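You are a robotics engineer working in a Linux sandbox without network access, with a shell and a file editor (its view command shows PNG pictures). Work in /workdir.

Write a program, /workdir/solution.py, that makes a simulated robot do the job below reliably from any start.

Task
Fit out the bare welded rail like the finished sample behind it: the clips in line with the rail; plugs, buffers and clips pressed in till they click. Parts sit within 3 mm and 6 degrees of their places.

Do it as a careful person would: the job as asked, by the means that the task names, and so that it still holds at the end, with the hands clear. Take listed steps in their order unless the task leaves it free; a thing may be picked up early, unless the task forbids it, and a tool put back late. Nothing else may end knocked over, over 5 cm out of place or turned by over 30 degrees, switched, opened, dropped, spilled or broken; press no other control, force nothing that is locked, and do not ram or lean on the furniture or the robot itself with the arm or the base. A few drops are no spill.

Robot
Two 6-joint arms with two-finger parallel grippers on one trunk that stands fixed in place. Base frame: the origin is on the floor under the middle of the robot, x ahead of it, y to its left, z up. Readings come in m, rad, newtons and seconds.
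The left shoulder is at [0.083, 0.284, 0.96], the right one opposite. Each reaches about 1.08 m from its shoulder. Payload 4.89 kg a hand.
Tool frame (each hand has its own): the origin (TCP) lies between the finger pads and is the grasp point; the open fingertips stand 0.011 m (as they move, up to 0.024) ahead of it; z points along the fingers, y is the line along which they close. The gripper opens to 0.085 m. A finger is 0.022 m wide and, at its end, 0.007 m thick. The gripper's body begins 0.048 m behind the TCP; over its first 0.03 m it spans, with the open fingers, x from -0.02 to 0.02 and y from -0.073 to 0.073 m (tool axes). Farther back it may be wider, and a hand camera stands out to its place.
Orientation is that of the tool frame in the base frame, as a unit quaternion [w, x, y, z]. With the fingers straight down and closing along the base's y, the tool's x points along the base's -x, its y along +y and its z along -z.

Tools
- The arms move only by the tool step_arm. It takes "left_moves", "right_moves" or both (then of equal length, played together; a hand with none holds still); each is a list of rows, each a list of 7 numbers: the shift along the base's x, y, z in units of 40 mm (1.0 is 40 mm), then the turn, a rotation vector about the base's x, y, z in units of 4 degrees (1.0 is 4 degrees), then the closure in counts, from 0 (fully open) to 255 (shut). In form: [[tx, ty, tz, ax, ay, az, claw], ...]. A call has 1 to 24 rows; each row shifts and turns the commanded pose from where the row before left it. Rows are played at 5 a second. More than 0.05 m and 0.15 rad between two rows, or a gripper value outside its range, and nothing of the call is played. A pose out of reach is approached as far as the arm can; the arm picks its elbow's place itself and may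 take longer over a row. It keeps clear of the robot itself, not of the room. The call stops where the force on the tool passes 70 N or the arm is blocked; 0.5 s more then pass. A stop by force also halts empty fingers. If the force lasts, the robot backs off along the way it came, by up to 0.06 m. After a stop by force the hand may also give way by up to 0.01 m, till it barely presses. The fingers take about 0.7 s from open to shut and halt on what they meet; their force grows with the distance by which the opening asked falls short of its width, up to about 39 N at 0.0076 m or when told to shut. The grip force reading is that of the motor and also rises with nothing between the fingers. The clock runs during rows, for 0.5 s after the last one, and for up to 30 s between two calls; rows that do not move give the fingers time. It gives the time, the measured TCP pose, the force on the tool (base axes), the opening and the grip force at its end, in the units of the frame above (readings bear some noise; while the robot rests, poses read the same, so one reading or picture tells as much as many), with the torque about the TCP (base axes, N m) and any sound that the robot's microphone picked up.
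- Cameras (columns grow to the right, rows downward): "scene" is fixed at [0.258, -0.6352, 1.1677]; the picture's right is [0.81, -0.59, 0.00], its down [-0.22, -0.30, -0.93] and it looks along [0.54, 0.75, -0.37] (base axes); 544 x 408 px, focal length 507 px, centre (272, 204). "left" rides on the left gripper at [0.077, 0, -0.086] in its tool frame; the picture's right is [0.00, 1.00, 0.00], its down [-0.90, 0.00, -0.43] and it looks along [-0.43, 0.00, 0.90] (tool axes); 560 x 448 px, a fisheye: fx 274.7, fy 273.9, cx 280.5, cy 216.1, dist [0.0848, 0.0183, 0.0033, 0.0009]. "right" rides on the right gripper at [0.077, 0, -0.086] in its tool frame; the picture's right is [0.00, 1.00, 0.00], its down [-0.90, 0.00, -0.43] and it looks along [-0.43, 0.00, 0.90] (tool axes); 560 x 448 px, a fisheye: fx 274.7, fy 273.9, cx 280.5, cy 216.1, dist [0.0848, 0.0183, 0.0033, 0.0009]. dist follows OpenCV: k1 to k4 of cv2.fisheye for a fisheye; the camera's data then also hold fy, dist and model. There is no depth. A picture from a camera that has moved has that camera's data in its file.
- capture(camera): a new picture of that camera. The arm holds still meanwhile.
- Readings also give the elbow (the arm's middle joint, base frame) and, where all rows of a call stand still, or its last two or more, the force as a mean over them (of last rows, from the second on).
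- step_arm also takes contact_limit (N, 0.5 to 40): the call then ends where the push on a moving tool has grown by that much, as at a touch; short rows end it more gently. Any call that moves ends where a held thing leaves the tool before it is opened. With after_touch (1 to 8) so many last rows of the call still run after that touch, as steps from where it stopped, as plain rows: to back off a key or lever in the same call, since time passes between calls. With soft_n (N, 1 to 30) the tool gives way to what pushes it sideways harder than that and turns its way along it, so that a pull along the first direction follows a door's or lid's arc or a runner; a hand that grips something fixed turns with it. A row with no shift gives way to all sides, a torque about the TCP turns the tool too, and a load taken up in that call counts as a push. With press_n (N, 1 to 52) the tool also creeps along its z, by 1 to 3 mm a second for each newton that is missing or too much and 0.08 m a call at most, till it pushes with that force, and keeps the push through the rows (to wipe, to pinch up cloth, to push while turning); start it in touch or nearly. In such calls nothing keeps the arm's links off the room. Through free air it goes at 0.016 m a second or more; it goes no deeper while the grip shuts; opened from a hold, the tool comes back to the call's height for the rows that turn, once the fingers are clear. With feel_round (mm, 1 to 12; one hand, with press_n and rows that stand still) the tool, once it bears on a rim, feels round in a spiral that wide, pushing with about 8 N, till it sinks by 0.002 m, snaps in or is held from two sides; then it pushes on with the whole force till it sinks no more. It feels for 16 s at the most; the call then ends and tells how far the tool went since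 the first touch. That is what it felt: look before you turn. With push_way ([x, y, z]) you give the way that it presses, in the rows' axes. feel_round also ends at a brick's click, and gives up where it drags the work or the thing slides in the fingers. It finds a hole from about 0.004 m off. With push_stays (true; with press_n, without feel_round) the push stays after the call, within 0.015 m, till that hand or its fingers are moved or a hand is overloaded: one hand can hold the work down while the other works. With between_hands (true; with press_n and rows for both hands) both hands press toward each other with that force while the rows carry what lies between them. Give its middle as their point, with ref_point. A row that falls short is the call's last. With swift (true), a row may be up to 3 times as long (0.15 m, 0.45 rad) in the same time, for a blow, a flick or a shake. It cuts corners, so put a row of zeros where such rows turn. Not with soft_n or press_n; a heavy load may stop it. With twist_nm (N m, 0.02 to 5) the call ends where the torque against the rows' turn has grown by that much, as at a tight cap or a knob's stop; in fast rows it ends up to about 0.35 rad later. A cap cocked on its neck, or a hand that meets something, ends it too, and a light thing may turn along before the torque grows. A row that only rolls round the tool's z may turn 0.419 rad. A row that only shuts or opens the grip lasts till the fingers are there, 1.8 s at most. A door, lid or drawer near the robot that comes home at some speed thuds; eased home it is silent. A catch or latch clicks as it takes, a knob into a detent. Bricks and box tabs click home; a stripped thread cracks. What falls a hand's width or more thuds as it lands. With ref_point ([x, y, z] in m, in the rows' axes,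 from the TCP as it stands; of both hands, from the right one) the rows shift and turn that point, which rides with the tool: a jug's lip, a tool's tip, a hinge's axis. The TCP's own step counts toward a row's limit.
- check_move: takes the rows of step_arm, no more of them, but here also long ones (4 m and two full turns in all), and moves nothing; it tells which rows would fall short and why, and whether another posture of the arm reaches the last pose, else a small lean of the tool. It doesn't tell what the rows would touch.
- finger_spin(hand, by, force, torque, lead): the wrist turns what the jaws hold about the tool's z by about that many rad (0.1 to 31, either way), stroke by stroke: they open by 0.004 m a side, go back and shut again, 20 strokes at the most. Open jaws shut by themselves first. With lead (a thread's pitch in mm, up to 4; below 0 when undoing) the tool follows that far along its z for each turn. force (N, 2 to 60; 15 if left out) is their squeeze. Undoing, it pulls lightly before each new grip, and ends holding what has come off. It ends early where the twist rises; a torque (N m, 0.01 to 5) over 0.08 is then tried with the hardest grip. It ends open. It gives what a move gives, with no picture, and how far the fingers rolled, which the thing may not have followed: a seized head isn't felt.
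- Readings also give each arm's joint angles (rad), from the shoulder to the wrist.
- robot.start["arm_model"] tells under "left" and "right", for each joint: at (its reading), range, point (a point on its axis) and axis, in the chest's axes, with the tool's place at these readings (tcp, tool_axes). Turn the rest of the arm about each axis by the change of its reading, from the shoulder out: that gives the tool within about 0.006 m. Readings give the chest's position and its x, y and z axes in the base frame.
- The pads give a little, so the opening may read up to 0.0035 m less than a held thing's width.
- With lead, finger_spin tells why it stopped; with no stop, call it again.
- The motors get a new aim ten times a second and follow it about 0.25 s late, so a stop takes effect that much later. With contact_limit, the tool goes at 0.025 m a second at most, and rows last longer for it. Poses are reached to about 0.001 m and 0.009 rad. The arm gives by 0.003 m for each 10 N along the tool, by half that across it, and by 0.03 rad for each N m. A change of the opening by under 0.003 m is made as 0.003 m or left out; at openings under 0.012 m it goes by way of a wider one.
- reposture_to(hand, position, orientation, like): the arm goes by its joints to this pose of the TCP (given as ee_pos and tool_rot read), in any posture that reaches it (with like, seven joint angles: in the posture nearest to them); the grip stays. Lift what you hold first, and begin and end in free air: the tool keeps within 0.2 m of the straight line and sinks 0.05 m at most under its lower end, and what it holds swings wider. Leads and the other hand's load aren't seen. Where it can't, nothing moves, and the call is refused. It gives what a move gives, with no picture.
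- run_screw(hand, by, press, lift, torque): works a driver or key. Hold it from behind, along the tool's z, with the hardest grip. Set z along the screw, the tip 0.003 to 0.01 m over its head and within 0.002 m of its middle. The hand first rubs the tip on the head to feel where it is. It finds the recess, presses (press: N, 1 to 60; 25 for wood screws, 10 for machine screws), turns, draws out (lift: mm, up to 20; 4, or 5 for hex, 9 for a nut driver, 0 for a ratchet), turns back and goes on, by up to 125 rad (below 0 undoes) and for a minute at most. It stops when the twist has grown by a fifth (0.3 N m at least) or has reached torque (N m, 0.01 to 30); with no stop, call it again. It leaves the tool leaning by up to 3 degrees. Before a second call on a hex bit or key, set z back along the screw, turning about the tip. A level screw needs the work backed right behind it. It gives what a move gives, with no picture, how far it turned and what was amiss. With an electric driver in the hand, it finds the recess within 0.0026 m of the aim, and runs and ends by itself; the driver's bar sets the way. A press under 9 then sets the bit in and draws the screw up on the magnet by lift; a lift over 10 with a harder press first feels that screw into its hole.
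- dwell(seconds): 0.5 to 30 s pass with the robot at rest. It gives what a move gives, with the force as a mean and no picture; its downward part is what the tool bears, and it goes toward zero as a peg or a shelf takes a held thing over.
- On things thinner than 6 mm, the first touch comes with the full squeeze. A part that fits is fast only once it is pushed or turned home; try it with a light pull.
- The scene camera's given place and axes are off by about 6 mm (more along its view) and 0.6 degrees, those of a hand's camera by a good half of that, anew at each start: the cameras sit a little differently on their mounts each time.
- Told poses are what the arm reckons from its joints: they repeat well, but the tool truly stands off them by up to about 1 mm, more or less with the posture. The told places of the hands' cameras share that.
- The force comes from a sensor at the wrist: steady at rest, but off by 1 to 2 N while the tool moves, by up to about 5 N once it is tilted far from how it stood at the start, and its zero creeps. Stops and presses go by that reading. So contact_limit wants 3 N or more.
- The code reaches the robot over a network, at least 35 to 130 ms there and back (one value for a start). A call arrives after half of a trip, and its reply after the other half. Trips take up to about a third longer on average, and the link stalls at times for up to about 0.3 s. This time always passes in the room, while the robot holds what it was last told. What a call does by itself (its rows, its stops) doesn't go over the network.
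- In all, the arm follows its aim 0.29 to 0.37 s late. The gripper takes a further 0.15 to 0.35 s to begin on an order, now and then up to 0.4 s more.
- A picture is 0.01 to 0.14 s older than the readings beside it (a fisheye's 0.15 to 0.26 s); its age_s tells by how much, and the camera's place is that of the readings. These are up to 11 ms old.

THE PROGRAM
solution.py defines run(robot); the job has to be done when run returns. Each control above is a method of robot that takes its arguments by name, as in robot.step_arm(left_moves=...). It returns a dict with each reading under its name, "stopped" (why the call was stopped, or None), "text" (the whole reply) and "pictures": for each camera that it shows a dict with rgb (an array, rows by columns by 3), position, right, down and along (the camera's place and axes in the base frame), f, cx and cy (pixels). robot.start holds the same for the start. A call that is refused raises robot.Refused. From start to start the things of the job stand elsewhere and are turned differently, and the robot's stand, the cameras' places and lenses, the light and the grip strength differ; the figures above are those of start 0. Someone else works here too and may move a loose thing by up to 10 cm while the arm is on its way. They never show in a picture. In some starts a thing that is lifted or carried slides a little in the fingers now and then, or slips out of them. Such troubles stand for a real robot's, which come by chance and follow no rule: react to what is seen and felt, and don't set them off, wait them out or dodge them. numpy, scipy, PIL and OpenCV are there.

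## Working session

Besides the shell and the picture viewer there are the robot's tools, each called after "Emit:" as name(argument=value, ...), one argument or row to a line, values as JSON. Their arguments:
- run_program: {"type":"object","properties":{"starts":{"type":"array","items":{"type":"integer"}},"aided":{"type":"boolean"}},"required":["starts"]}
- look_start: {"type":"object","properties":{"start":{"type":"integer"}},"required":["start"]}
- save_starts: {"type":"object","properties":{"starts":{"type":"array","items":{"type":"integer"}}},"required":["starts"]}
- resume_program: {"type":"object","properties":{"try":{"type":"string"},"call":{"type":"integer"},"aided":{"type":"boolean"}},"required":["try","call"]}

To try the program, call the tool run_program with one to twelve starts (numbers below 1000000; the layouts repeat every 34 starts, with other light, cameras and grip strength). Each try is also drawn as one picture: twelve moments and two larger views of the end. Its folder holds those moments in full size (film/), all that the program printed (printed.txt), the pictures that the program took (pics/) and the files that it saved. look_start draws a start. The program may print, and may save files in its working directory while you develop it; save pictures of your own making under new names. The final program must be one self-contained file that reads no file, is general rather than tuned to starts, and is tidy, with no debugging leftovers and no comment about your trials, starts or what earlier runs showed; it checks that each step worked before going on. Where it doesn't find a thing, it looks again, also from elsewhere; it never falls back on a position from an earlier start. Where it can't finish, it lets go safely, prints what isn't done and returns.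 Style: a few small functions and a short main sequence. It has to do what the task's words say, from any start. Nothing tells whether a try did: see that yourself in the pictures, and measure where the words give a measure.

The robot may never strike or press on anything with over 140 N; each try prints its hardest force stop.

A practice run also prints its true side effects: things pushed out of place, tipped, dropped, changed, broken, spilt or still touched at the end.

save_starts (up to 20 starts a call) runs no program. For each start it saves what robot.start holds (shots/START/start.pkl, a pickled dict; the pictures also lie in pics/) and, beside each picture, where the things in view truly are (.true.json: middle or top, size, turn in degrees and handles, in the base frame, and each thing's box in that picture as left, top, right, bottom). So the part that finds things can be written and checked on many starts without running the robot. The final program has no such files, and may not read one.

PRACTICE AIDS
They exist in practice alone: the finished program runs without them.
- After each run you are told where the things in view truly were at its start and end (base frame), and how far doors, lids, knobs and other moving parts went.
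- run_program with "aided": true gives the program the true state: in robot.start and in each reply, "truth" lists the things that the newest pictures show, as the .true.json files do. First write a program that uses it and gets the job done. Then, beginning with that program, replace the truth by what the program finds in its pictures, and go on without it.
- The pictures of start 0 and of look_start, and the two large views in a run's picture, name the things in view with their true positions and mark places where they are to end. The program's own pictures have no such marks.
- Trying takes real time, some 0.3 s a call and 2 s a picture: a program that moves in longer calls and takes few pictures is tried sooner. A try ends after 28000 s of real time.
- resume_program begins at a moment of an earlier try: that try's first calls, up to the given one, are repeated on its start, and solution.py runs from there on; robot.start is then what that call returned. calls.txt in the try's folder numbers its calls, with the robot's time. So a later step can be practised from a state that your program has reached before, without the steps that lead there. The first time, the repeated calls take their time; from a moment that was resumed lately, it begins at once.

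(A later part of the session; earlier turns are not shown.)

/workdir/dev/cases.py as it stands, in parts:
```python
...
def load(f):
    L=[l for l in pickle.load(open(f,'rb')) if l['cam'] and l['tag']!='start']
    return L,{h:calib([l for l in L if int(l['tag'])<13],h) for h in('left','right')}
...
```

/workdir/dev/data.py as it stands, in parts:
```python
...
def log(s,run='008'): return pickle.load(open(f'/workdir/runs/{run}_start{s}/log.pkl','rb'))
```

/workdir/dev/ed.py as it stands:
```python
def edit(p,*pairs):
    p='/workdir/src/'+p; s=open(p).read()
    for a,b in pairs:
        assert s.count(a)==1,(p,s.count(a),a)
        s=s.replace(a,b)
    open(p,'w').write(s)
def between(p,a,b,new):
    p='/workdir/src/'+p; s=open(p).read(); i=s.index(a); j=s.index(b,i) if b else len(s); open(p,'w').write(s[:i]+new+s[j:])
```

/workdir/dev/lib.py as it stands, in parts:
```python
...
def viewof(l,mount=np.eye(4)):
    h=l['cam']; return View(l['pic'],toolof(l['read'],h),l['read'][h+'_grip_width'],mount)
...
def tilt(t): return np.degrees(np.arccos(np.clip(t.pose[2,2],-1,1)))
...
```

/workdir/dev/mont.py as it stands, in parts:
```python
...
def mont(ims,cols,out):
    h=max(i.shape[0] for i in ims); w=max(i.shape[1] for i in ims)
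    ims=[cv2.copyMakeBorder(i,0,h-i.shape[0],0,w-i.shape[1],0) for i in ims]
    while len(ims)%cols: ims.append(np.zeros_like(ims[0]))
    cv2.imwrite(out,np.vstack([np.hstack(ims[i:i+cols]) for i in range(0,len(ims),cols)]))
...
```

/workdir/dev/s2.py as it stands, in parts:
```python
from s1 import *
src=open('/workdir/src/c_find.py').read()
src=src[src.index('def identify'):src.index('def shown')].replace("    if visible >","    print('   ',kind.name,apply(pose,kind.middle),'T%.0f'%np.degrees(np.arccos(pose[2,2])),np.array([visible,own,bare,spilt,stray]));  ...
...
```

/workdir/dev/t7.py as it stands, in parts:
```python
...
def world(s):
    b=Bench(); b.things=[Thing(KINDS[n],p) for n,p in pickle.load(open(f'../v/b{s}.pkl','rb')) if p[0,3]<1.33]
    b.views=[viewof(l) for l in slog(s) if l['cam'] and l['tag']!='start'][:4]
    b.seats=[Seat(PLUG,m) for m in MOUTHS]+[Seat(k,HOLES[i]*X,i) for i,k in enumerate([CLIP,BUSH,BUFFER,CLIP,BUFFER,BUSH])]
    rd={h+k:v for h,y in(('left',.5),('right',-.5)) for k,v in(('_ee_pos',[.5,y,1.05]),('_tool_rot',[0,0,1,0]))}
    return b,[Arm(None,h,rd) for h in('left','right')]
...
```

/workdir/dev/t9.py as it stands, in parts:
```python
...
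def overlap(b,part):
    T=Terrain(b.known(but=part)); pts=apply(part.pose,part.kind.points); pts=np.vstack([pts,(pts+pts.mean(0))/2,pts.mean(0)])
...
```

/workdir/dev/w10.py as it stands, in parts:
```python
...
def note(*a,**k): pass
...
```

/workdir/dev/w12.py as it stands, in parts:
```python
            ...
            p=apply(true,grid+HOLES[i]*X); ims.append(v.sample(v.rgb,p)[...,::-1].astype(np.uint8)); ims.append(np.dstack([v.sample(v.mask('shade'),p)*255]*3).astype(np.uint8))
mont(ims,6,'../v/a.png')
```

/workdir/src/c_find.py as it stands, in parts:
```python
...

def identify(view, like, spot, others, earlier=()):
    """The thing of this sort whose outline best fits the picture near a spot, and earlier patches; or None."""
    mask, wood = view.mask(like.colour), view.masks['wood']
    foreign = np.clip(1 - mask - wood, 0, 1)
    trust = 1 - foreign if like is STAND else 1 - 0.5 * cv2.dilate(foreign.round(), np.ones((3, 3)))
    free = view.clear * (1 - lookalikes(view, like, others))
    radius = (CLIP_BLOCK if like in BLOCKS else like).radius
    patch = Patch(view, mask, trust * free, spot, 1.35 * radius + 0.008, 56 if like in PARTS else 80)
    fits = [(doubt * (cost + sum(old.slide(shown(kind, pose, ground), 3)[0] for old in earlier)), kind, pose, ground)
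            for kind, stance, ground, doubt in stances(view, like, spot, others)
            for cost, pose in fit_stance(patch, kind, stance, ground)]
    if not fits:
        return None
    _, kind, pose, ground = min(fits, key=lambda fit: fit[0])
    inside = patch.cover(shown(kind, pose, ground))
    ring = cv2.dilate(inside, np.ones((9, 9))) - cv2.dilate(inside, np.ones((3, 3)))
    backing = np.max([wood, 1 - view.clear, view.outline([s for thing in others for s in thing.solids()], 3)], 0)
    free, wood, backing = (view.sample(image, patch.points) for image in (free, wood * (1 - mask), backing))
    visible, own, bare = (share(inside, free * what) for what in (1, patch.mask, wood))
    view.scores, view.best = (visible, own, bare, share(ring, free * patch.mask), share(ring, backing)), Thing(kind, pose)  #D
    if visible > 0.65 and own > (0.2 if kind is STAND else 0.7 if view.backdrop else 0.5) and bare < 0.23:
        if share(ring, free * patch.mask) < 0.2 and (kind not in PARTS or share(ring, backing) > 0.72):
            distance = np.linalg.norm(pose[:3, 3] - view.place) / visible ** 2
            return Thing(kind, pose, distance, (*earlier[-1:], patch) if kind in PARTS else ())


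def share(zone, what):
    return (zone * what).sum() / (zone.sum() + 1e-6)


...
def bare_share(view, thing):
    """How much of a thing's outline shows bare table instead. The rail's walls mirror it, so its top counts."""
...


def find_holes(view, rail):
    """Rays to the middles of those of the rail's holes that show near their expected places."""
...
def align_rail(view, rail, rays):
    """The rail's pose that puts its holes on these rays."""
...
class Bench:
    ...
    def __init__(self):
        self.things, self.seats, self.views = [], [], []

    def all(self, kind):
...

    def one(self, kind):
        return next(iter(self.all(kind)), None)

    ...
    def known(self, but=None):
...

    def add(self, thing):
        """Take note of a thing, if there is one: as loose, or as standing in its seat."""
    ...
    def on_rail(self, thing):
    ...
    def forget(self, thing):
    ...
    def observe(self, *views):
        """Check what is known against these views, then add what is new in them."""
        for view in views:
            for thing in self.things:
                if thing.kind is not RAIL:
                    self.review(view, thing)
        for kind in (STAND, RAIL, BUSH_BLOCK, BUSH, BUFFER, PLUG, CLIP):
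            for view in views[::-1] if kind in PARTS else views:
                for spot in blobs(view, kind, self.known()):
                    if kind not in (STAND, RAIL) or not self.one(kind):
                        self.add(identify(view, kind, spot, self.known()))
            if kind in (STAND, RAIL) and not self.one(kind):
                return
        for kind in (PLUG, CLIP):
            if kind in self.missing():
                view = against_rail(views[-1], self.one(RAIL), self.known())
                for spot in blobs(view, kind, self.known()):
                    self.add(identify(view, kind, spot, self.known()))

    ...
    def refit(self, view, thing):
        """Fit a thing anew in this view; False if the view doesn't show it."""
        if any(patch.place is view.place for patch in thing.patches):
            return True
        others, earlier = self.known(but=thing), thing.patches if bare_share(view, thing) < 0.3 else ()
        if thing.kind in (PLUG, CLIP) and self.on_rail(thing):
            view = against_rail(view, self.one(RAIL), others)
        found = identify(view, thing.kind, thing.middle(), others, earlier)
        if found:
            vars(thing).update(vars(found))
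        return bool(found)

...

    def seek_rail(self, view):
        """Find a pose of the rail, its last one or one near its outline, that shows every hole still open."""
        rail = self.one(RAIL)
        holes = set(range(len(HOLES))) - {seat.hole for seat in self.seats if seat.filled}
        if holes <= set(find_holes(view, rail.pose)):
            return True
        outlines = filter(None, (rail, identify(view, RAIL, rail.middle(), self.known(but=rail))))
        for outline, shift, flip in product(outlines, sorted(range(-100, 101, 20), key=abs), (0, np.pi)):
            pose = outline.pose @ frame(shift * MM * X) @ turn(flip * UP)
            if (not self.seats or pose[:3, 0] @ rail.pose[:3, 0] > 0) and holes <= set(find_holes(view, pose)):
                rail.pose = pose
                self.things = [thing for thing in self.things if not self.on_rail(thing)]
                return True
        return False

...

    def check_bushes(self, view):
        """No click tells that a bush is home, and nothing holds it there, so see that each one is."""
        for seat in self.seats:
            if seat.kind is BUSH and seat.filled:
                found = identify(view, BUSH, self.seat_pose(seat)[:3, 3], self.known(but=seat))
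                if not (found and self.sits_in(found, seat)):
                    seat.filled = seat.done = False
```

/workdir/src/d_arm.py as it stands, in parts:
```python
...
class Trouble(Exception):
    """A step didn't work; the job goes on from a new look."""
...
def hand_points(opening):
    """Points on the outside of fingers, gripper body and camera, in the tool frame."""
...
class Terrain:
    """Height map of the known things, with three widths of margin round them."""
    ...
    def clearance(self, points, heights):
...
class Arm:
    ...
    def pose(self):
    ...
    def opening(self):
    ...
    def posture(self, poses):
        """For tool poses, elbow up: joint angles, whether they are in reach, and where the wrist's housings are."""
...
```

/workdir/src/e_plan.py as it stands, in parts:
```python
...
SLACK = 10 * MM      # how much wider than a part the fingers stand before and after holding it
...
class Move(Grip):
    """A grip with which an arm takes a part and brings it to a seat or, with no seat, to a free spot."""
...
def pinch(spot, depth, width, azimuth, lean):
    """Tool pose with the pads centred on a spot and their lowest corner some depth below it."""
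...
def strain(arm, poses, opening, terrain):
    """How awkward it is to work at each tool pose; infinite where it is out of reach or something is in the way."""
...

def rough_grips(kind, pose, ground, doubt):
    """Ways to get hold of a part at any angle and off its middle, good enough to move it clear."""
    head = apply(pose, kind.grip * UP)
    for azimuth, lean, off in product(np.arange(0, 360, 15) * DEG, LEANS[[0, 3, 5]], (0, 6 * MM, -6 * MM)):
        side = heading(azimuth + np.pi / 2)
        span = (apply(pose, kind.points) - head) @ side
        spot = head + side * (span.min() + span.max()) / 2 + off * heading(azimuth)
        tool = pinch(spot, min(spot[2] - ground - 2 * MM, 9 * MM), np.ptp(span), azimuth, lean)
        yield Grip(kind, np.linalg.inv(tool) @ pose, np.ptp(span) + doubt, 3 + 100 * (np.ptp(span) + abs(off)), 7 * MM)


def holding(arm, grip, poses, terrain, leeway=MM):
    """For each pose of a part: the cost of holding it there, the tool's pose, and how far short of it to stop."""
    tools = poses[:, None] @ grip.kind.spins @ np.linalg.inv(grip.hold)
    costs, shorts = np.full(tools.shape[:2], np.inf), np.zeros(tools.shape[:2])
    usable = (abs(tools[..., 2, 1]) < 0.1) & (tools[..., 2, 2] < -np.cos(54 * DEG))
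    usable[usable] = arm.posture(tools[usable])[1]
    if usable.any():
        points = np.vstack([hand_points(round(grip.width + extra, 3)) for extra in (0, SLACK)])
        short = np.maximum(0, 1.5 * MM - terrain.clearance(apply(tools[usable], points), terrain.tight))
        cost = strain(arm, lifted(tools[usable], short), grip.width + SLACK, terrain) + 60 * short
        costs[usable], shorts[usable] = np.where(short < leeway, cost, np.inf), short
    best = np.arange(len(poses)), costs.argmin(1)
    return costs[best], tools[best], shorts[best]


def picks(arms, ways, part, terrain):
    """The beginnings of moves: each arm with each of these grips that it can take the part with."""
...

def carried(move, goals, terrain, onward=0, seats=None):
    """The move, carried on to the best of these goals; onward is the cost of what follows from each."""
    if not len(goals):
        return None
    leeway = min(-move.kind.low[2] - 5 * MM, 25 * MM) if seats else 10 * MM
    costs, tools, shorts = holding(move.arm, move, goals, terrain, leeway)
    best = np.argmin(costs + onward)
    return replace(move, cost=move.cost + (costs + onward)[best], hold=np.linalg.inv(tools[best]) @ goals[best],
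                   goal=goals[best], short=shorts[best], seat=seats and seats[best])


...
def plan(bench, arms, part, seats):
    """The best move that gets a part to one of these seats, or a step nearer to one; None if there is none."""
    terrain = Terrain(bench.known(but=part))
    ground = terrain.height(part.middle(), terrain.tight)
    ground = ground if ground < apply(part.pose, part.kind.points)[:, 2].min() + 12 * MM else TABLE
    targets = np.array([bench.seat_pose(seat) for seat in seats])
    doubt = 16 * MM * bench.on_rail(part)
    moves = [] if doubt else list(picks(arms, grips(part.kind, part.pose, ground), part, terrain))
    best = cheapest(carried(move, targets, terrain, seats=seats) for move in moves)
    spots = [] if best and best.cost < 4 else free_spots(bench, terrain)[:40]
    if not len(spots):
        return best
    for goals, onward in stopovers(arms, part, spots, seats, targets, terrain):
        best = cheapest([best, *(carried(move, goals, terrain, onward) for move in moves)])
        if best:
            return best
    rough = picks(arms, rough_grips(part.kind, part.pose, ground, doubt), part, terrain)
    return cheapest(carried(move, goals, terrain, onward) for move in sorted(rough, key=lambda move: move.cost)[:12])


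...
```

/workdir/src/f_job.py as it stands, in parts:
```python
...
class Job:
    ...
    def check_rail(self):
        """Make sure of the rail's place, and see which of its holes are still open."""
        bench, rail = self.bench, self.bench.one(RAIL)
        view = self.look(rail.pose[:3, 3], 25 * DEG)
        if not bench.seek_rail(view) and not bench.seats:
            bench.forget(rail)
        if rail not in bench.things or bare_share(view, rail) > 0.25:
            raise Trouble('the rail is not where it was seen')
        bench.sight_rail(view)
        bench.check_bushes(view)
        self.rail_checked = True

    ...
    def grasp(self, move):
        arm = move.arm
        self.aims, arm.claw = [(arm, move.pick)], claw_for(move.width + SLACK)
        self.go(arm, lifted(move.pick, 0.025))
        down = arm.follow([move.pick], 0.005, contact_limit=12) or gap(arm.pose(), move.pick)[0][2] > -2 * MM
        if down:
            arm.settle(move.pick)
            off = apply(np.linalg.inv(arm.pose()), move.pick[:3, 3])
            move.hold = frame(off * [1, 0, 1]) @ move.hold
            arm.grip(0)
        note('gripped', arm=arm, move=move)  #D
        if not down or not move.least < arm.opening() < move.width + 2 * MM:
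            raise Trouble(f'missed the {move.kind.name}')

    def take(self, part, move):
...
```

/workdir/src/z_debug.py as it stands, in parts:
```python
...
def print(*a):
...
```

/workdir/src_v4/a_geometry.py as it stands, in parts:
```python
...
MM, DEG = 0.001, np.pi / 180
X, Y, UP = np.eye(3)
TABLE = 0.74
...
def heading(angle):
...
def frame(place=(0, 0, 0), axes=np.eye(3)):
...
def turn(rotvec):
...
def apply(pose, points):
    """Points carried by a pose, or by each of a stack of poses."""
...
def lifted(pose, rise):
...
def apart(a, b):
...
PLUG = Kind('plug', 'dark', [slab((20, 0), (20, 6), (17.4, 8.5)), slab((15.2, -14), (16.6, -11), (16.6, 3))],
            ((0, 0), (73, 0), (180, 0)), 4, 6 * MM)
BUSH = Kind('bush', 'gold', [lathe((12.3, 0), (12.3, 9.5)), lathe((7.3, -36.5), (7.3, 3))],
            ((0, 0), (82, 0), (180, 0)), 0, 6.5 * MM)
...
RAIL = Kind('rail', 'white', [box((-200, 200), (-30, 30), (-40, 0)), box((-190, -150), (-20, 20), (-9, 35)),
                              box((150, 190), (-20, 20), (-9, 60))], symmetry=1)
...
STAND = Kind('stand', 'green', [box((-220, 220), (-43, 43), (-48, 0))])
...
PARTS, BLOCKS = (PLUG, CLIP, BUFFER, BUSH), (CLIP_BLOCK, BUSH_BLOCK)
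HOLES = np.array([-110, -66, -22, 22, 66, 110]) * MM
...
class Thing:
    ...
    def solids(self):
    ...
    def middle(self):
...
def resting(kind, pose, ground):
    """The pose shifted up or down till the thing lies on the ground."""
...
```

View /workdir/v/a.png

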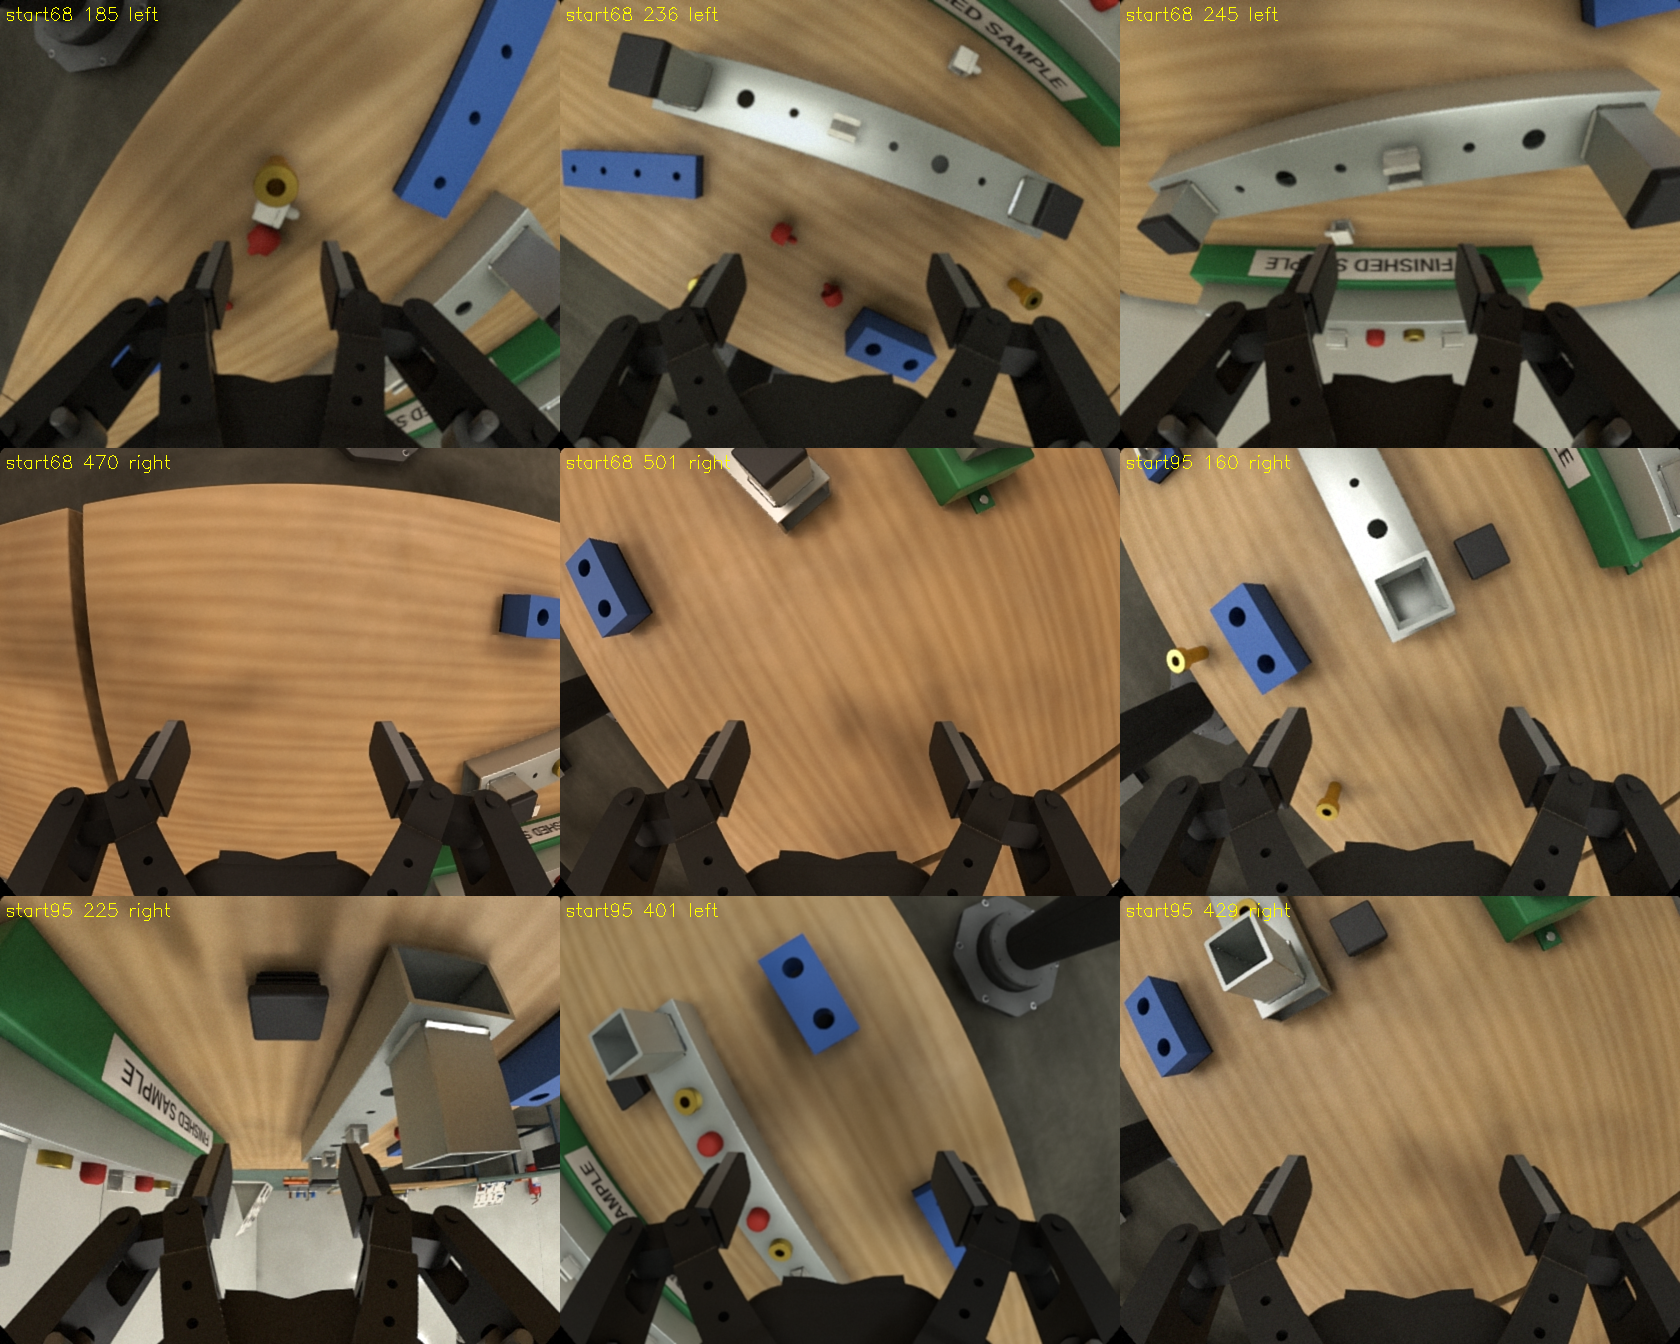

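```bash
cd /workdir/dev; python3 - <<'E'
from ed import *
between('c_find.py','    def seek_rail','    def check_bushes','''    def open_holes(self):
        return set(range(len(HOLES))) - {seat.hole for seat in self.seats if seat.filled}

    def seek_rail(self, view):
        """Keep the rail's pose, or take one near its outline that shows more of the open holes; gives their number."""
        def count(pose):
            return len(holes & set(find_holes(view, pose)))

        rail, holes = self.one(RAIL), self.open_holes()
        if count(rail.pose) < len(holes):
            outlines = filter(None, (rail, identify(view, RAIL, rail.middle(), self.known(but=rail))))
            poses = [outline.pose @ frame(shift * MM * X) @ turn(flip * UP)
                     for outline, shift, flip in product(outlines, range(-100, 101, 20), (0, np.pi))]
            best = max((pose for pose in poses if not self.seats or pose[:3, 0] @ rail.pose[:3, 0] > 0), key=count)
            if count(best) > max(count(rail.pose), len(holes) > 1):
                rail.pose = best
                self.things = [thing for thing in self.things if not self.on_rail(thing)]
        return count(rail.pose)

    def sight_rail(self, view):
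        """Place the rail exactly by the holes that are seen open. What has clicked in cannot have left its hole."""
        rail = self.one(RAIL)
        fast = [seat.hole for seat in self.seats if seat.done and seat.kind is not BUSH]
        rays = {hole: ray for hole, ray in find_holes(view, rail.pose).items() if hole not in fast}
        if rays:
            rail.pose = align_rail(view, rail.pose, rays)
        for seat in self.seats:
            if seat.hole in rays:
                seat.filled = seat.done = False
        note('sighted', seen=set(rays), bench=self)  #D

''')
edit('f_job.py',
('''        if not bench.seek_rail(view) and not bench.seats:
            bench.forget(rail)
        if rail not in bench.things or bare_share(view, rail) > 0.25:
            raise Trouble('the rail is not where it was seen')
''','''        seen = bench.seek_rail(view)
        if not bench.seats and seen < len(HOLES):
            bench.forget(rail)
        if rail not in bench.things or seen < len(bench.open_holes()) - 2 or bare_share(view, rail) > 0.12:
            raise Trouble('the rail is not where it was seen')
'''),
('''        if not down or not move.least < arm.opening() < move.width + 2 * MM:
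            raise''','''        if not down or not move.least < arm.opening() < move.width + 2 * MM:
            self.bench.refuted.append(move.pick @ move.hold)
            raise'''))
edit('c_find.py',
('''def identify(view, like, spot, others, earlier=()):
    """The thing of this sort whose outline best fits the picture near a spot, and earlier patches; or None."""
''','''def identify(view, like, spot, others, earlier=(), refuted=()):
    """The thing of this sort whose outline best fits the picture near a spot, and earlier patches; or None.
    Poses like those that a grip has refuted count for less."""
'''),
('''    _, kind, pose, ground = min(fits, key=lambda fit: fit[0])
''','''    _, kind, pose, ground = min(fits, key=lambda fit: fit[0] * 2 ** sum(stand_alike(fit[2], old) for old in refuted))
'''),
('''def share(zone, what):''','''def stand_alike(a, b):
    return apart(a, b) < 0.02 and abs(a[2, 2] - b[2, 2]) < 0.2


def share(zone, what):'''),
('''        self.things, self.seats, self.views = [], [], []
''','''        self.things, self.seats, self.views, self.refuted = [], [], [], []
'''),
('''                    if kind not in (STAND, RAIL) or not self.one(kind):
                        self.add(identify(view, kind, spot, self.known()))
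''','''                    if kind not in (STAND, RAIL) or not self.one(kind):
                        self.add(identify(view, kind, spot, self.known(), (), self.refuted))
'''),
("found = identify(view, thing.kind, thing.middle(), others, earlier)","found = identify(view, thing.kind, thing.middle(), others, earlier, self.refuted)"))
E
cat t7.py; cat > w13.py <<'E'
# upside-down plug: ratio of misfits between stances
from cases import *
import lib; lib.note=lambda *a,**k:None
for run,lo,hi in (('019_start70',28,390),):
    L,M=load(f'/workdir/runs/{run}/log.pkl')
    for l in L:
        if lo<int(l['tag'])<hi:
            for t in l['truth'] or []:
                if t['name']=='tube plug' and t['centre'][2]<.76:
                    v=viewof(l,M[l['cam']]); c=np.array(t['centre']); out=[]
                    for n in range(3):
                        f=identify(v,PLUG,c,[],(),[frame(c)]*n); out.append(f and round(tilt(f)))
                    print(l['tag'],t['tilt'],f"{np.linalg.norm(c-v.place):.2f}",out,end=' | ')
E
python3 w13.py
```

```text
# offline planning on surveyed layouts
from s1 import *
KINDS={k.name:k for k in (*PARTS,*BLOCKS,RAIL,STAND)}
def world(s):
    b=Bench(); b.things=[Thing(KINDS[n],p) for n,p in pickle.load(open(f'../v/b{s}.pkl','rb')) if p[0,3]<1.33]
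    b.views=[viewof(l) for l in slog(s) if l['cam'] and l['tag']!='start'][:4]
    b.seats=[Seat(PLUG,m) for m in MOUTHS]+[Seat(k,HOLES[i]*X,i) for i,k in enumerate([CLIP,BUSH,BUFFER,CLIP,BUFFER,BUSH])]
    rd={h+k:v for h,y in(('left',.5),('right',-.5)) for k,v in(('_ee_pos',[.5,y,1.05]),('_tool_rot',[0,0,1,0]))}
    return b,[Arm(None,h,rd) for h in('left','right')]
def lean(p): return np.degrees(np.arcsin(-p[2,0]))
def one(s):
    b,arms=world(s); out=[]; t=time.time()
    for _ in range(20):
        todo=[s for s in b.seats if not s.filled]; move=None
        for kind in PARTS:
            seats=[s for s in todo if s.kind is kind]
            ms=[(plan(b,arms,p,seats),p) for p in b.all(kind) if seats]
            move,part=min((m for m in ms if m[0]),key=lambda m:m[0].cost,default=(None,None))
            if move: break
        if not move: break
        end=move.goal@np.linalg.inv(move.hold)
        e=[move.arm.raised(p,.82) for p in (move.pick,end)]; path=np.array([move.arm.tool_at(j)[:3,3] for j in np.linspace(*e,30)])
        dev=min(move.pick[0,3],end[0,3])-path[:,0].min()
        if move.seat:
            move.seat.filled=True; b.things.remove(part)
            if move.short>.0005: press_pose(arms,kind,b.seat_pose(move.seat),Terrain(b.known(but=move.seat)))
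        else: part.pose=move.goal
        out.append(f"{kind.name[:3]}{move.arm.name[0].upper()}{'' if move.seat else '*' if move.exact else '~'}{lean(move.pick):.0f}/{move.cost:.1f}"+(f"<{dev*1000:.0f}>" if dev>.02 else ''))
    return f"{s} {time.time()-t:.0f}s "+' '.join(out)+(' LEFT '+str([(s.kind.name,s.hole,len(b.all(s.kind))) for s in todo]) if todo else '')
if __name__=='__main__':
    cv2.setNumThreads(1); S=[int(x) for x in sys.argv[1:]] or range(34)
    with Pool(2) as p:
        for r in p.imap(one,S): print(r,flush=True)
30 0 0.34 [0, 0, 0] | 30 180 0.30 [0, 180, 180] | 32 0 0.32 [0, 0, 180] | 32 180 0.31 [None, None, None] | 35 0 0.19 [0, 0, 0] | 35 180 0.23 [180, 180, 180] | 44 180 0.38 [None, None, None] | 64 180 0.22 [0, 180, 180] | 67 180 0.20 [180, 180, 180] | 93 180 0.26 [0, 180, 180] | 95 180 0.29 [0, 180, 180] | 97 180 0.29 [None, None, None] | 101 180 0.38 [180, 180, 180] | 104 180 0.33 [180, 180, 180] | 106 180 0.21 [0, 180, 180] | 116 180 0.26 [0, 180, 180] | 119 180 0.31 [180, 180, 180] | 122 180 0.21 [180, 180, 180] | 124 180 0.19 [180, 180, 180] | 126 180 0.21 [180, 180, 180] | 181 180 0.26 [0, 180, 180] | 185 180 0.28 [0, 180, 180] | 189 180 0.23 [0, 180, 180] | 199 180 0.26 [0, 180, 180] | 202 180 0.35 [180, 180, 180] | 205 180 0.20 [0, 180, 180] | 207 180 0.18 [180, 180, 180] | 216 180 0.26 [0, 180, 180] | 219 180 0.26 [None, None, None] | 222 180 0.20 [0, 180, 180] | 225 180 0.21 [0, 180, 180] | 228 180 0.20 [0, 180, 180] | 242 180 0.25 [0, 180, 180] | 248 180 0.27 [0, 180, 180] | 250 180 0.30 [0, 180, 180] | 252 180 0.41 [None, None, None] | 256 180 0.39 [None, None, None] | 258 180 0.26 [None, None, None] | 260 180 0.18 [180, 180, 180] | 264 180 0.21 [0, 180, 180] | 267 180 0.22 [0, 180, 180] | 307 180 0.26 [180, 180, 180] | 311 180 0.30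 [None, None, None] | 315 180 0.22 [0, 180, 180] | 317 180 0.20 [180, 180, 180] | 361 180 0.26 [180, 180, 180] | 364 180 0.26 [None, None, None] | 367 180 0.22 [0, 180, 180] | 369 180 0.21 [180, 180, 180] | 
```

```bash
cd /workdir/dev; cat > t10.py <<'E'
# offline: parts lying next to / behind the rail; only whether any pick exists
from t9 import *
def case(seed):
    g=np.random.default_rng(seed); s=int(g.integers(34)); b,arms=world(s)
    kind=PARTS[seed%4]; part=b.all(kind)[int(g.integers(2))]; seats=[x for x in b.seats if x.kind is kind]
    for k in PARTS[:seed%4]:
        for x in b.seats: x.filled|=x.kind is k
        b.things=[x for x in b.things if x.kind is not k]
    if g.random()<.5:
        seats.pop(int(g.integers(2))).filled=True; b.things=[x for x in b.things if x.kind is not kind or x is part]
    rail=b.one(RAIL); back=np.sign(rail.pose[0,1])
    for _ in range(500):
        side=back if seed%3 else -back
        p=apply(rail.pose,np.array([seats[0].place[0]+g.normal()*.04,side*(.04+abs(g.normal())*.05),0])); ri=int(g.integers(len(kind.rests)))
        if kind is BUSH: ri=1
        part.pose=resting(kind,frame(p*[1,1,0])@turn(g.uniform(0,7)*UP)@kind.rests[ri],TABLE)
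        if not overlap(b,part) and p[0]<b.one(STAND).pose[0,3]: break
    return s,b,arms,part,seats,ri
def pic(b,part,name):
    im=np.full((300,300,3),200,np.uint8)
    for th in sorted(b.known(),key=lambda t:t is part):
        for so in th.solids():
            cv2.fillConvexPoly(im,cv2.convexHull(((so[:,1::-1]-part.middle()[1::-1])*-900+150).round().astype(np.int32)),(0,0,255) if th is part else (int(min(255,(so[:,2].max()-.74)*2500)),80,0))
    cv2.putText(im,name,(5,20),0,.6,(0,255,255),2); return im
def one(seed):
    s,b,arms,part,seats,ri=case(seed); t=time.time(); m=plan(b,arms,part,seats)
    loc=apply(np.linalg.inv(b.one(RAIL).pose),part.middle())
    return seed,bool(m),f"{seed} L{s} {part.kind.name}{ri} {'back' if seed%3 else 'front'} x{part.middle()[0]:.2f} {loc[:2]*1000} {time.time()-t:.0f}s",None if m else pic(b,part,f"{seed} {part.kind.name}{ri} x{part.middle()[0]:.2f}")
if __name__=='__main__':
    np.set_printoptions(precision=0)
    cv2.setNumThreads(1); S=range(*map(int,sys.argv[1].split(':'))) if ':' in sys.argv[1] else list(map(int,sys.argv[1:]))
    with Pool(2) as p: R=p.map(one,S,1)
    bad=[r for r in R if not r[1]]
    for r in bad: print(r[2])
    print('NOPLAN',len(bad),'of',len(R),' '.join(str(r[0]) for r in bad))
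    if bad: mont([r[3] for r in bad][:30],6,'../v/a.png')
E
export OMP_NUM_THREADS=1 OPENBLAS_NUM_THREADS=1; time python3 t10.py 0:96
```

```text
5 L22 clip3 back x0.92 [-118.  -58.] 4s
10 L26 buffer3 back x1.00 [-10.  54.] 3s
13 L30 clip0 back x1.00 [-67.  46.] 7s
16 L18 plug0 back x0.99 [-148.  -58.] 4s
17 L25 clip2 back x0.96 [-28. 135.] 4s
22 L26 buffer0 back x1.06 [-45. 114.] 18s
25 L17 clip2 back x1.09 [64. 67.] 2s
34 L2 buffer0 back x0.92 [83. 62.] 22s
35 L3 bush1 back x1.10 [-50. 111.] 9s
38 L8 buffer2 back x0.95 [72. 53.] 6s
41 L22 clip1 back x0.93 [-107.  -62.] 6s
43 L17 bush1 back x1.12 [-53.  56.] 4s
46 L17 buffer1 back x1.14 [  9. 100.] 1s
47 L3 bush1 back x1.06 [-84.  70.] 9s
50 L26 buffer3 back x1.05 [  5. 107.] 3s
58 L17 buffer2 back x1.11 [-35.  51.] 2s
61 L14 clip0 back x1.05 [-129.   96.] 7s
64 L17 plug1 back x1.20 [-229.   69.] 2s
67 L26 bush1 back x1.04 [108. 112.] 12s
74 L6 buffer0 back x0.95 [ 10. -50.] 19s
79 L3 bush1 back x1.09 [-94.  94.] 8s
88 L17 plug1 back x1.19 [-213.   60.] 2s
89 L29 clip2 back x0.95 [-67.  55.] 3s
92 L15 plug1 back x0.89 [114.  62.] 5s
94 L1 buffer0 back x0.95 [-48. -52.] 17s
NOPLAN 25 of 96 5 10 13 16 17 22 25 34 35 38 41 43 46 47 50 58 61 64 67 74 79 88 89 92 94
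real	4m41.599s
user	8m54.067s
sys	0m10.825s
```

View /workdir/v/a.png

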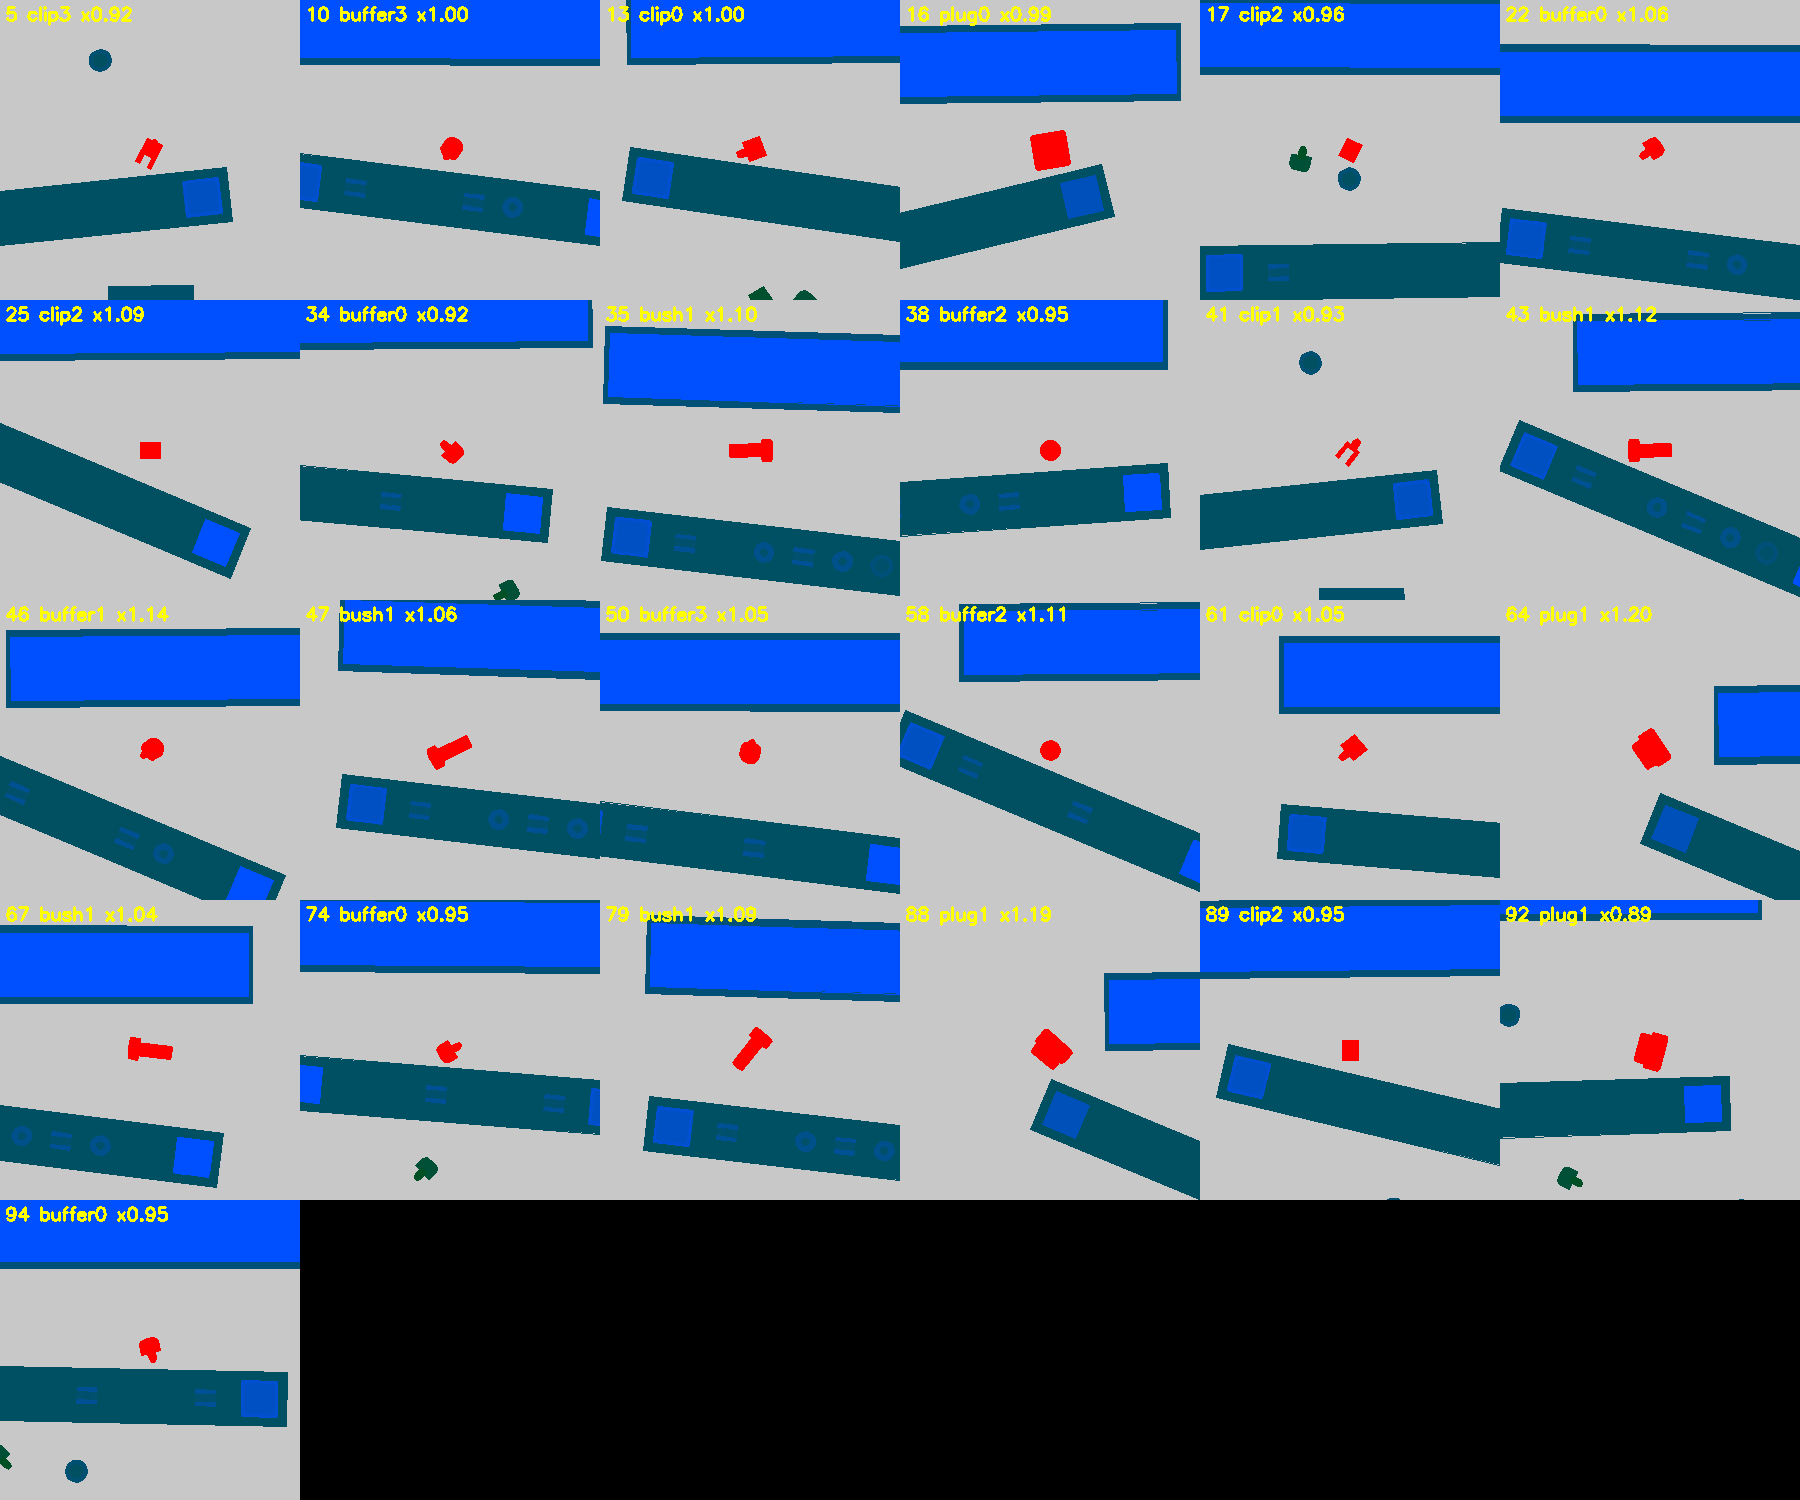

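```bash
cd /workdir/dev; cat > t11.py <<'E'
from t10 import *
BAD=[5,10,13,16,17,22,25,34,35,38,41,43,46,47,50,58,61,64,67,74,79,88,89,92,94]
def feas(arms,part,T,azs,leans,offs,depths,slack,rolls=(0,),bend=.965,rise=.08):
    kind,pose=part.kind,part.pose; head=apply(pose,kind.grip*UP); n=0; by={}
    for az in azs:
        side=heading(az+np.pi/2); span=(apply(pose,kind.points)-head)@side; w=np.ptp(span)
        P=[]
        for ln,off,d,r in product(leans,offs,depths,rolls):
            spot=head+side*(span.min()+span.max())/2+off*heading(az)
            t=pinch(spot,min(spot[2]-TABLE-2*MM,d),w,az,ln)
            if r: t=frame(spot)@turn(r*t[:3,0])@frame(-spot)@t
            P.append(t)
        P=np.array(P); pts=np.vstack([hand_points(round(w+e,3)) for e in (0,slack)])
        ok=T.clearance(apply(P,pts),T.tight)>.5*MM
        if not ok.any(): continue
        P=P[ok]
        for a in arms:
            j,_,h=a.posture(P); j2=a.posture(lifted(P,rise))[0]
            n+=((np.cos(j[:,2])<bend)&(np.cos(j2[:,2])<bend)&(abs(j[:,5])<2.98)&(T.clearance(h,T.wide)>.07)).sum()
    return n
def one(seed):
    s,b,arms,part,seats,ri=case(seed); T=Terrain(b.known(but=part))
    A=np.arange(0,360,15)*DEG; A2=np.arange(0,360,7.5)*DEG; L=np.array([0,24,37])*DEG; L2=np.arange(-12,61,6)*DEG; O=(0,.006,-.006); O2=(0,.006,-.006,.009,-.009)
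    r=[feas(arms,part,T,A,L,O,(.009,),.01),feas(arms,part,T,A,L2,O,(.009,),.01),feas(arms,part,T,A,L2,O,(.009,.004),.01),feas(arms,part,T,A,L2,O,(.009,.004),.01,bend=.99,rise=.04),
       feas(arms,part,T,A2,L2,O2,(.009,.004),.005,bend=.99,rise=.04),feas(arms,part,T,A,L2,O,(.004,),.01,(0,.2,-.2,.4,-.4),bend=.99,rise=.04)]
    return f"{seed} {part.kind.name}{ri} x{part.middle()[0]:.2f}",r
if __name__=='__main__':
    with Pool(2) as p: R=p.map(one,BAD,1)
    for a,r in R: print(a,list(map(int,r)))
    print((np.array([r for _,r in R])>0).sum(0))
E
export OMP_NUM_THREADS=1 OPENBLAS_NUM_THREADS=1; time python3 t11.py
```

```text
5 clip3 x0.92 [0, 5, 13, 22, 86, 65]
10 buffer3 x1.00 [0, 1, 18, 27, 89, 62]
13 clip0 x1.00 [0, 0, 0, 0, 1, 0]
16 plug0 x0.99 [0, 0, 0, 0, 5, 10]
17 clip2 x0.96 [0, 0, 0, 1, 5, 1]
22 buffer0 x1.06 [0, 0, 0, 1, 7, 4]
25 clip2 x1.09 [0, 0, 0, 0, 0, 0]
34 buffer0 x0.92 [0, 3, 22, 38, 121, 63]
35 bush1 x1.10 [0, 0, 0, 0, 0, 0]
38 buffer2 x0.95 [0, 0, 0, 0, 12, 0]
41 clip1 x0.93 [0, 0, 13, 17, 74, 35]
43 bush1 x1.12 [0, 0, 0, 0, 0, 0]
46 buffer1 x1.14 [0, 0, 0, 0, 0, 0]
47 bush1 x1.06 [0, 0, 0, 0, 0, 0]
50 buffer3 x1.05 [0, 6, 17, 25, 86, 87]
58 buffer2 x1.11 [0, 0, 0, 0, 0, 0]
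61 clip0 x1.05 [0, 0, 1, 1, 2, 1]
64 plug1 x1.20 [0, 0, 0, 0, 0, 0]
67 bush1 x1.04 [0, 0, 0, 0, 0, 0]
74 buffer0 x0.95 [0, 0, 0, 1, 5, 1]
79 bush1 x1.09 [0, 0, 0, 0, 0, 0]
88 plug1 x1.19 [0, 0, 0, 0, 0, 0]
89 clip2 x0.95 [0, 0, 1, 1, 6, 1]
92 plug1 x0.89 [0, 10, 26, 45, 143, 219]
94 buffer0 x0.95 [0, 1, 12, 19, 81, 39]
[ 0  6  9 12 15 13]
real	1m15.240s
user	2m20.807s
sys	0m1.721s
```

```bash
cd /workdir/dev; python3 - <<'E'
from ed import *
between('e_plan.py','def rough_grips','def holding','')
edit('e_plan.py',
('''def carried(move,''','''def rough_picks(arms, part, ground, doubt, terrain):
    """Moves that get hold of a part at any angle, off its middle or only just, good enough to bring it clear.
    Where its place is in doubt, the fingers come down that much wider apart."""
    head, points = apply(part.pose, part.kind.grip * UP), apply(part.pose, part.kind.points)
    ways = np.array(list(product(range(-12, 55, 6), (0, 5, -5, 9, -9), (9, 4)))) * [DEG, MM, MM]
    for azimuth in np.arange(0, 360, 7.5) * DEG:
        side = heading(azimuth + np.pi / 2)
        span = (points - head) @ side
        spot, width = head + side * (span.min() + span.max()) / 2, np.ptp(span)
        tools = np.array([pinch(spot + off * heading(azimuth), min(depth, spot[2] - ground - 2 * MM), width, azimuth, lean)
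                          for lean, off, depth in ways])
        for arm in arms:
            costs = 4 + 100 * (width + abs(ways[:, 1]) - ways[:, 2]) + strain(arm, tools, width + doubt + SLACK, terrain)
            tool = tools[costs.argmin()]
            if costs.min() < np.inf:
                yield Move(part.kind, np.linalg.inv(tool) @ part.pose, width + doubt, costs.min(), 7 * MM, arm, tool)


def carried(move,'''),
("rough = picks(arms, rough_grips(part.kind, part.pose, ground, doubt), part, terrain)","rough = rough_picks(arms, part, ground, doubt, terrain)"))
E
export OMP_NUM_THREADS=1 OPENBLAS_NUM_THREADS=1; time python3 t10.py 5 10 13 16 17 22 25 34 35 38 41 43 46 47 50 58 61 64 67 74 79 88 89 92 94 | tail -20;  time python3 t9.py 0:30 | cut -c1-120
```

```text
13 L30 clip0 back x1.00 [-67.  46.] 7s
22 L26 buffer0 back x1.06 [-45. 114.] 16s
25 L17 clip2 back x1.09 [64. 67.] 3s
35 L3 bush1 back x1.10 [-50. 111.] 10s
43 L17 bush1 back x1.12 [-53.  56.] 5s
46 L17 buffer1 back x1.14 [  9. 100.] 3s
47 L3 bush1 back x1.06 [-84.  70.] 9s
58 L17 buffer2 back x1.11 [-35.  51.] 3s
64 L17 plug1 back x1.20 [-229.   69.] 3s
67 L26 bush1 back x1.04 [108. 112.] 12s
74 L6 buffer0 back x0.95 [ 10. -50.] 15s
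79 L3 bush1 back x1.09 [-94.  94.] 9s
88 L17 plug1 back x1.19 [-213.   60.] 4s
NOPLAN 13 of 25 13 22 25 35 43 46 47 58 64 67 74 79 88
0 L28 plug rest0 at [ 958. -168.  844.] x-62 rail [170.   0.] 6s R~24>0/8.8 R24>0/0.3
1 L16 clip rest0 at [846. -33. 789.] x170 rail [-95.  18.] 9s R~18>90/7.7 L-37>0/1.0
2 L28 buffer rest1 at [901. -94. 794.] x-70 rail [ 77. -15.] 18s R~12>90/8.7 R-37>0/2.1
3 L27 bush rest0 at [883.  -8. 803.] x105 rail [ 90. -13.] 34s R~18>0/7.3 L37>0/0.6
4 L24 plug rest1 at [ 858. -115.  798.] x-10 rail [ 82. -12.] 7s R~6>73/8.5 R-37>0/1.1
5 L22 clip rest3 at [860.  67. 792.] x154 rail [ 6. -5.] 6s L~6>50/8.1 L24>0/1.9
6 L15 buffer rest1 at [820.  91. 794.] x17 rail [-18.  -9.] 18s L~-0>90/7.8 R-37>0/1.1
7 L32 bush rest1 at [911. 129. 790.] x-114 rail [-74.  -2.] 13s L~54>0/10.0 L24>0/0.3
8 L24 plug rest1 at [845. 137. 819.] x-84 rail [-170.    0.] 7s L~-0>0/8.3 L-0>0/0.1
9 L14 clip rest2 at [ 941. -101.  795.] x7 rail [78.  9.] 6s R~24>180/9.5 R*-53>90/3.3 L-37>0/1.0
10 L26 buffer rest1 at [924.  34. 794.] x-129 rail [90. -8.] 5s L~36>90/9.6 L37>0/1.2
11 L4 bush rest1 at [856.  72. 790.] x-91 rail [-63.  -1.] 16s R~42>0/7.9 L12>0/0.2
12 L20 plug rest1 at [ 866. -136.  798.] x92 rail [-87. -10.] 6s R~12>73/8.7 R-37>0/1.1
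13 L30 clip rest0 at [920.  41. 789.] x20 rail [92. -7.] 8s L~36>90/8.1 L-37>0/1.0
14 L5 buffer rest2 at [895.   7. 793.] x-10 rail [48.  7.] 21s L~42>90/9.8 L-37>0/2.1
15 L31 bush rest1 at [857.  29. 790.] x59 rail [-32. -25.] 12s L~30>82/9.4 R-37>0/1.2
16 L18 plug rest0 at [935.  -5. 819.] x104 rail [-170.    0.] 6s R~36>0/9.2 R37>0/0.5
17 L25 clip rest2 at [811. -18. 795.] x155 rail [-37. -11.] 7s L~6>180/9.4 L*-53>90/3.3 R-53>0/1.0
18 L30 buffer rest3 at [931. 196. 790.] x-134 rail [-63. -18.] 4s L~18>51/7.5 L-24>0/0.7
19 L20 bush rest1 at [ 886. -108.  790.] x-72 rail [-59. -30.] 10s R~18>82/9.5 R45>0/1.3
20 L30 plug rest0 at [936. 125. 791.] x29 rail [ 6. -4.] 5s L~30>0/8.9 L24>0/0.3
21 L10 clip rest1 at [899. -58. 791.] x33 rail [ 62. -20.] 8s R~24>90/9.0 R-53>0/2.6
22 L26 buffer rest0 at [943.  25. 791.] x-137 rail [97. 11.] 17s L~42>90/8.4 L37>0/1.2
23 L1 bush rest1 at [912. -88. 790.] x-128 rail [-80. -15.] 13s L~42>0/8.6 R24>0/0.3
24 L13 plug rest1 at [992. 115. 820.] x-88 rail [-170.    0.] 6s L~42>0/9.6 L45>0/0.7
25 L17 clip rest0 at [1052.  108.  789.] x77 rail [-38. -15.] 4s NOPLAN
26 L29 buffer rest1 at [894.   8. 794.] x85 rail [-116.  -16.] 21s R~42>90/11.7 R-37>0/2.1
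27 L0 bush rest0 at [910. 104. 803.] x62 rail [18. 16.] 33s L~18>0/7.2 L37>0/0.5
28 L22 plug rest0 at [866. 136. 791.] x132 rail [ 74. -19.] 5s L~6>0/8.5 L-0>0/0.1
29 L31 clip rest2 at [819.  15. 795.] x8 rail [ 5. -9.] 6s L~6>180/9.4 L*-53>90/3.4 L-37>0/1.1
real	1m51.372s
user	3m17.703s
sys	0m4.783s

real	2m57.386s
user	5m42.597s
sys	0m4.667s
```

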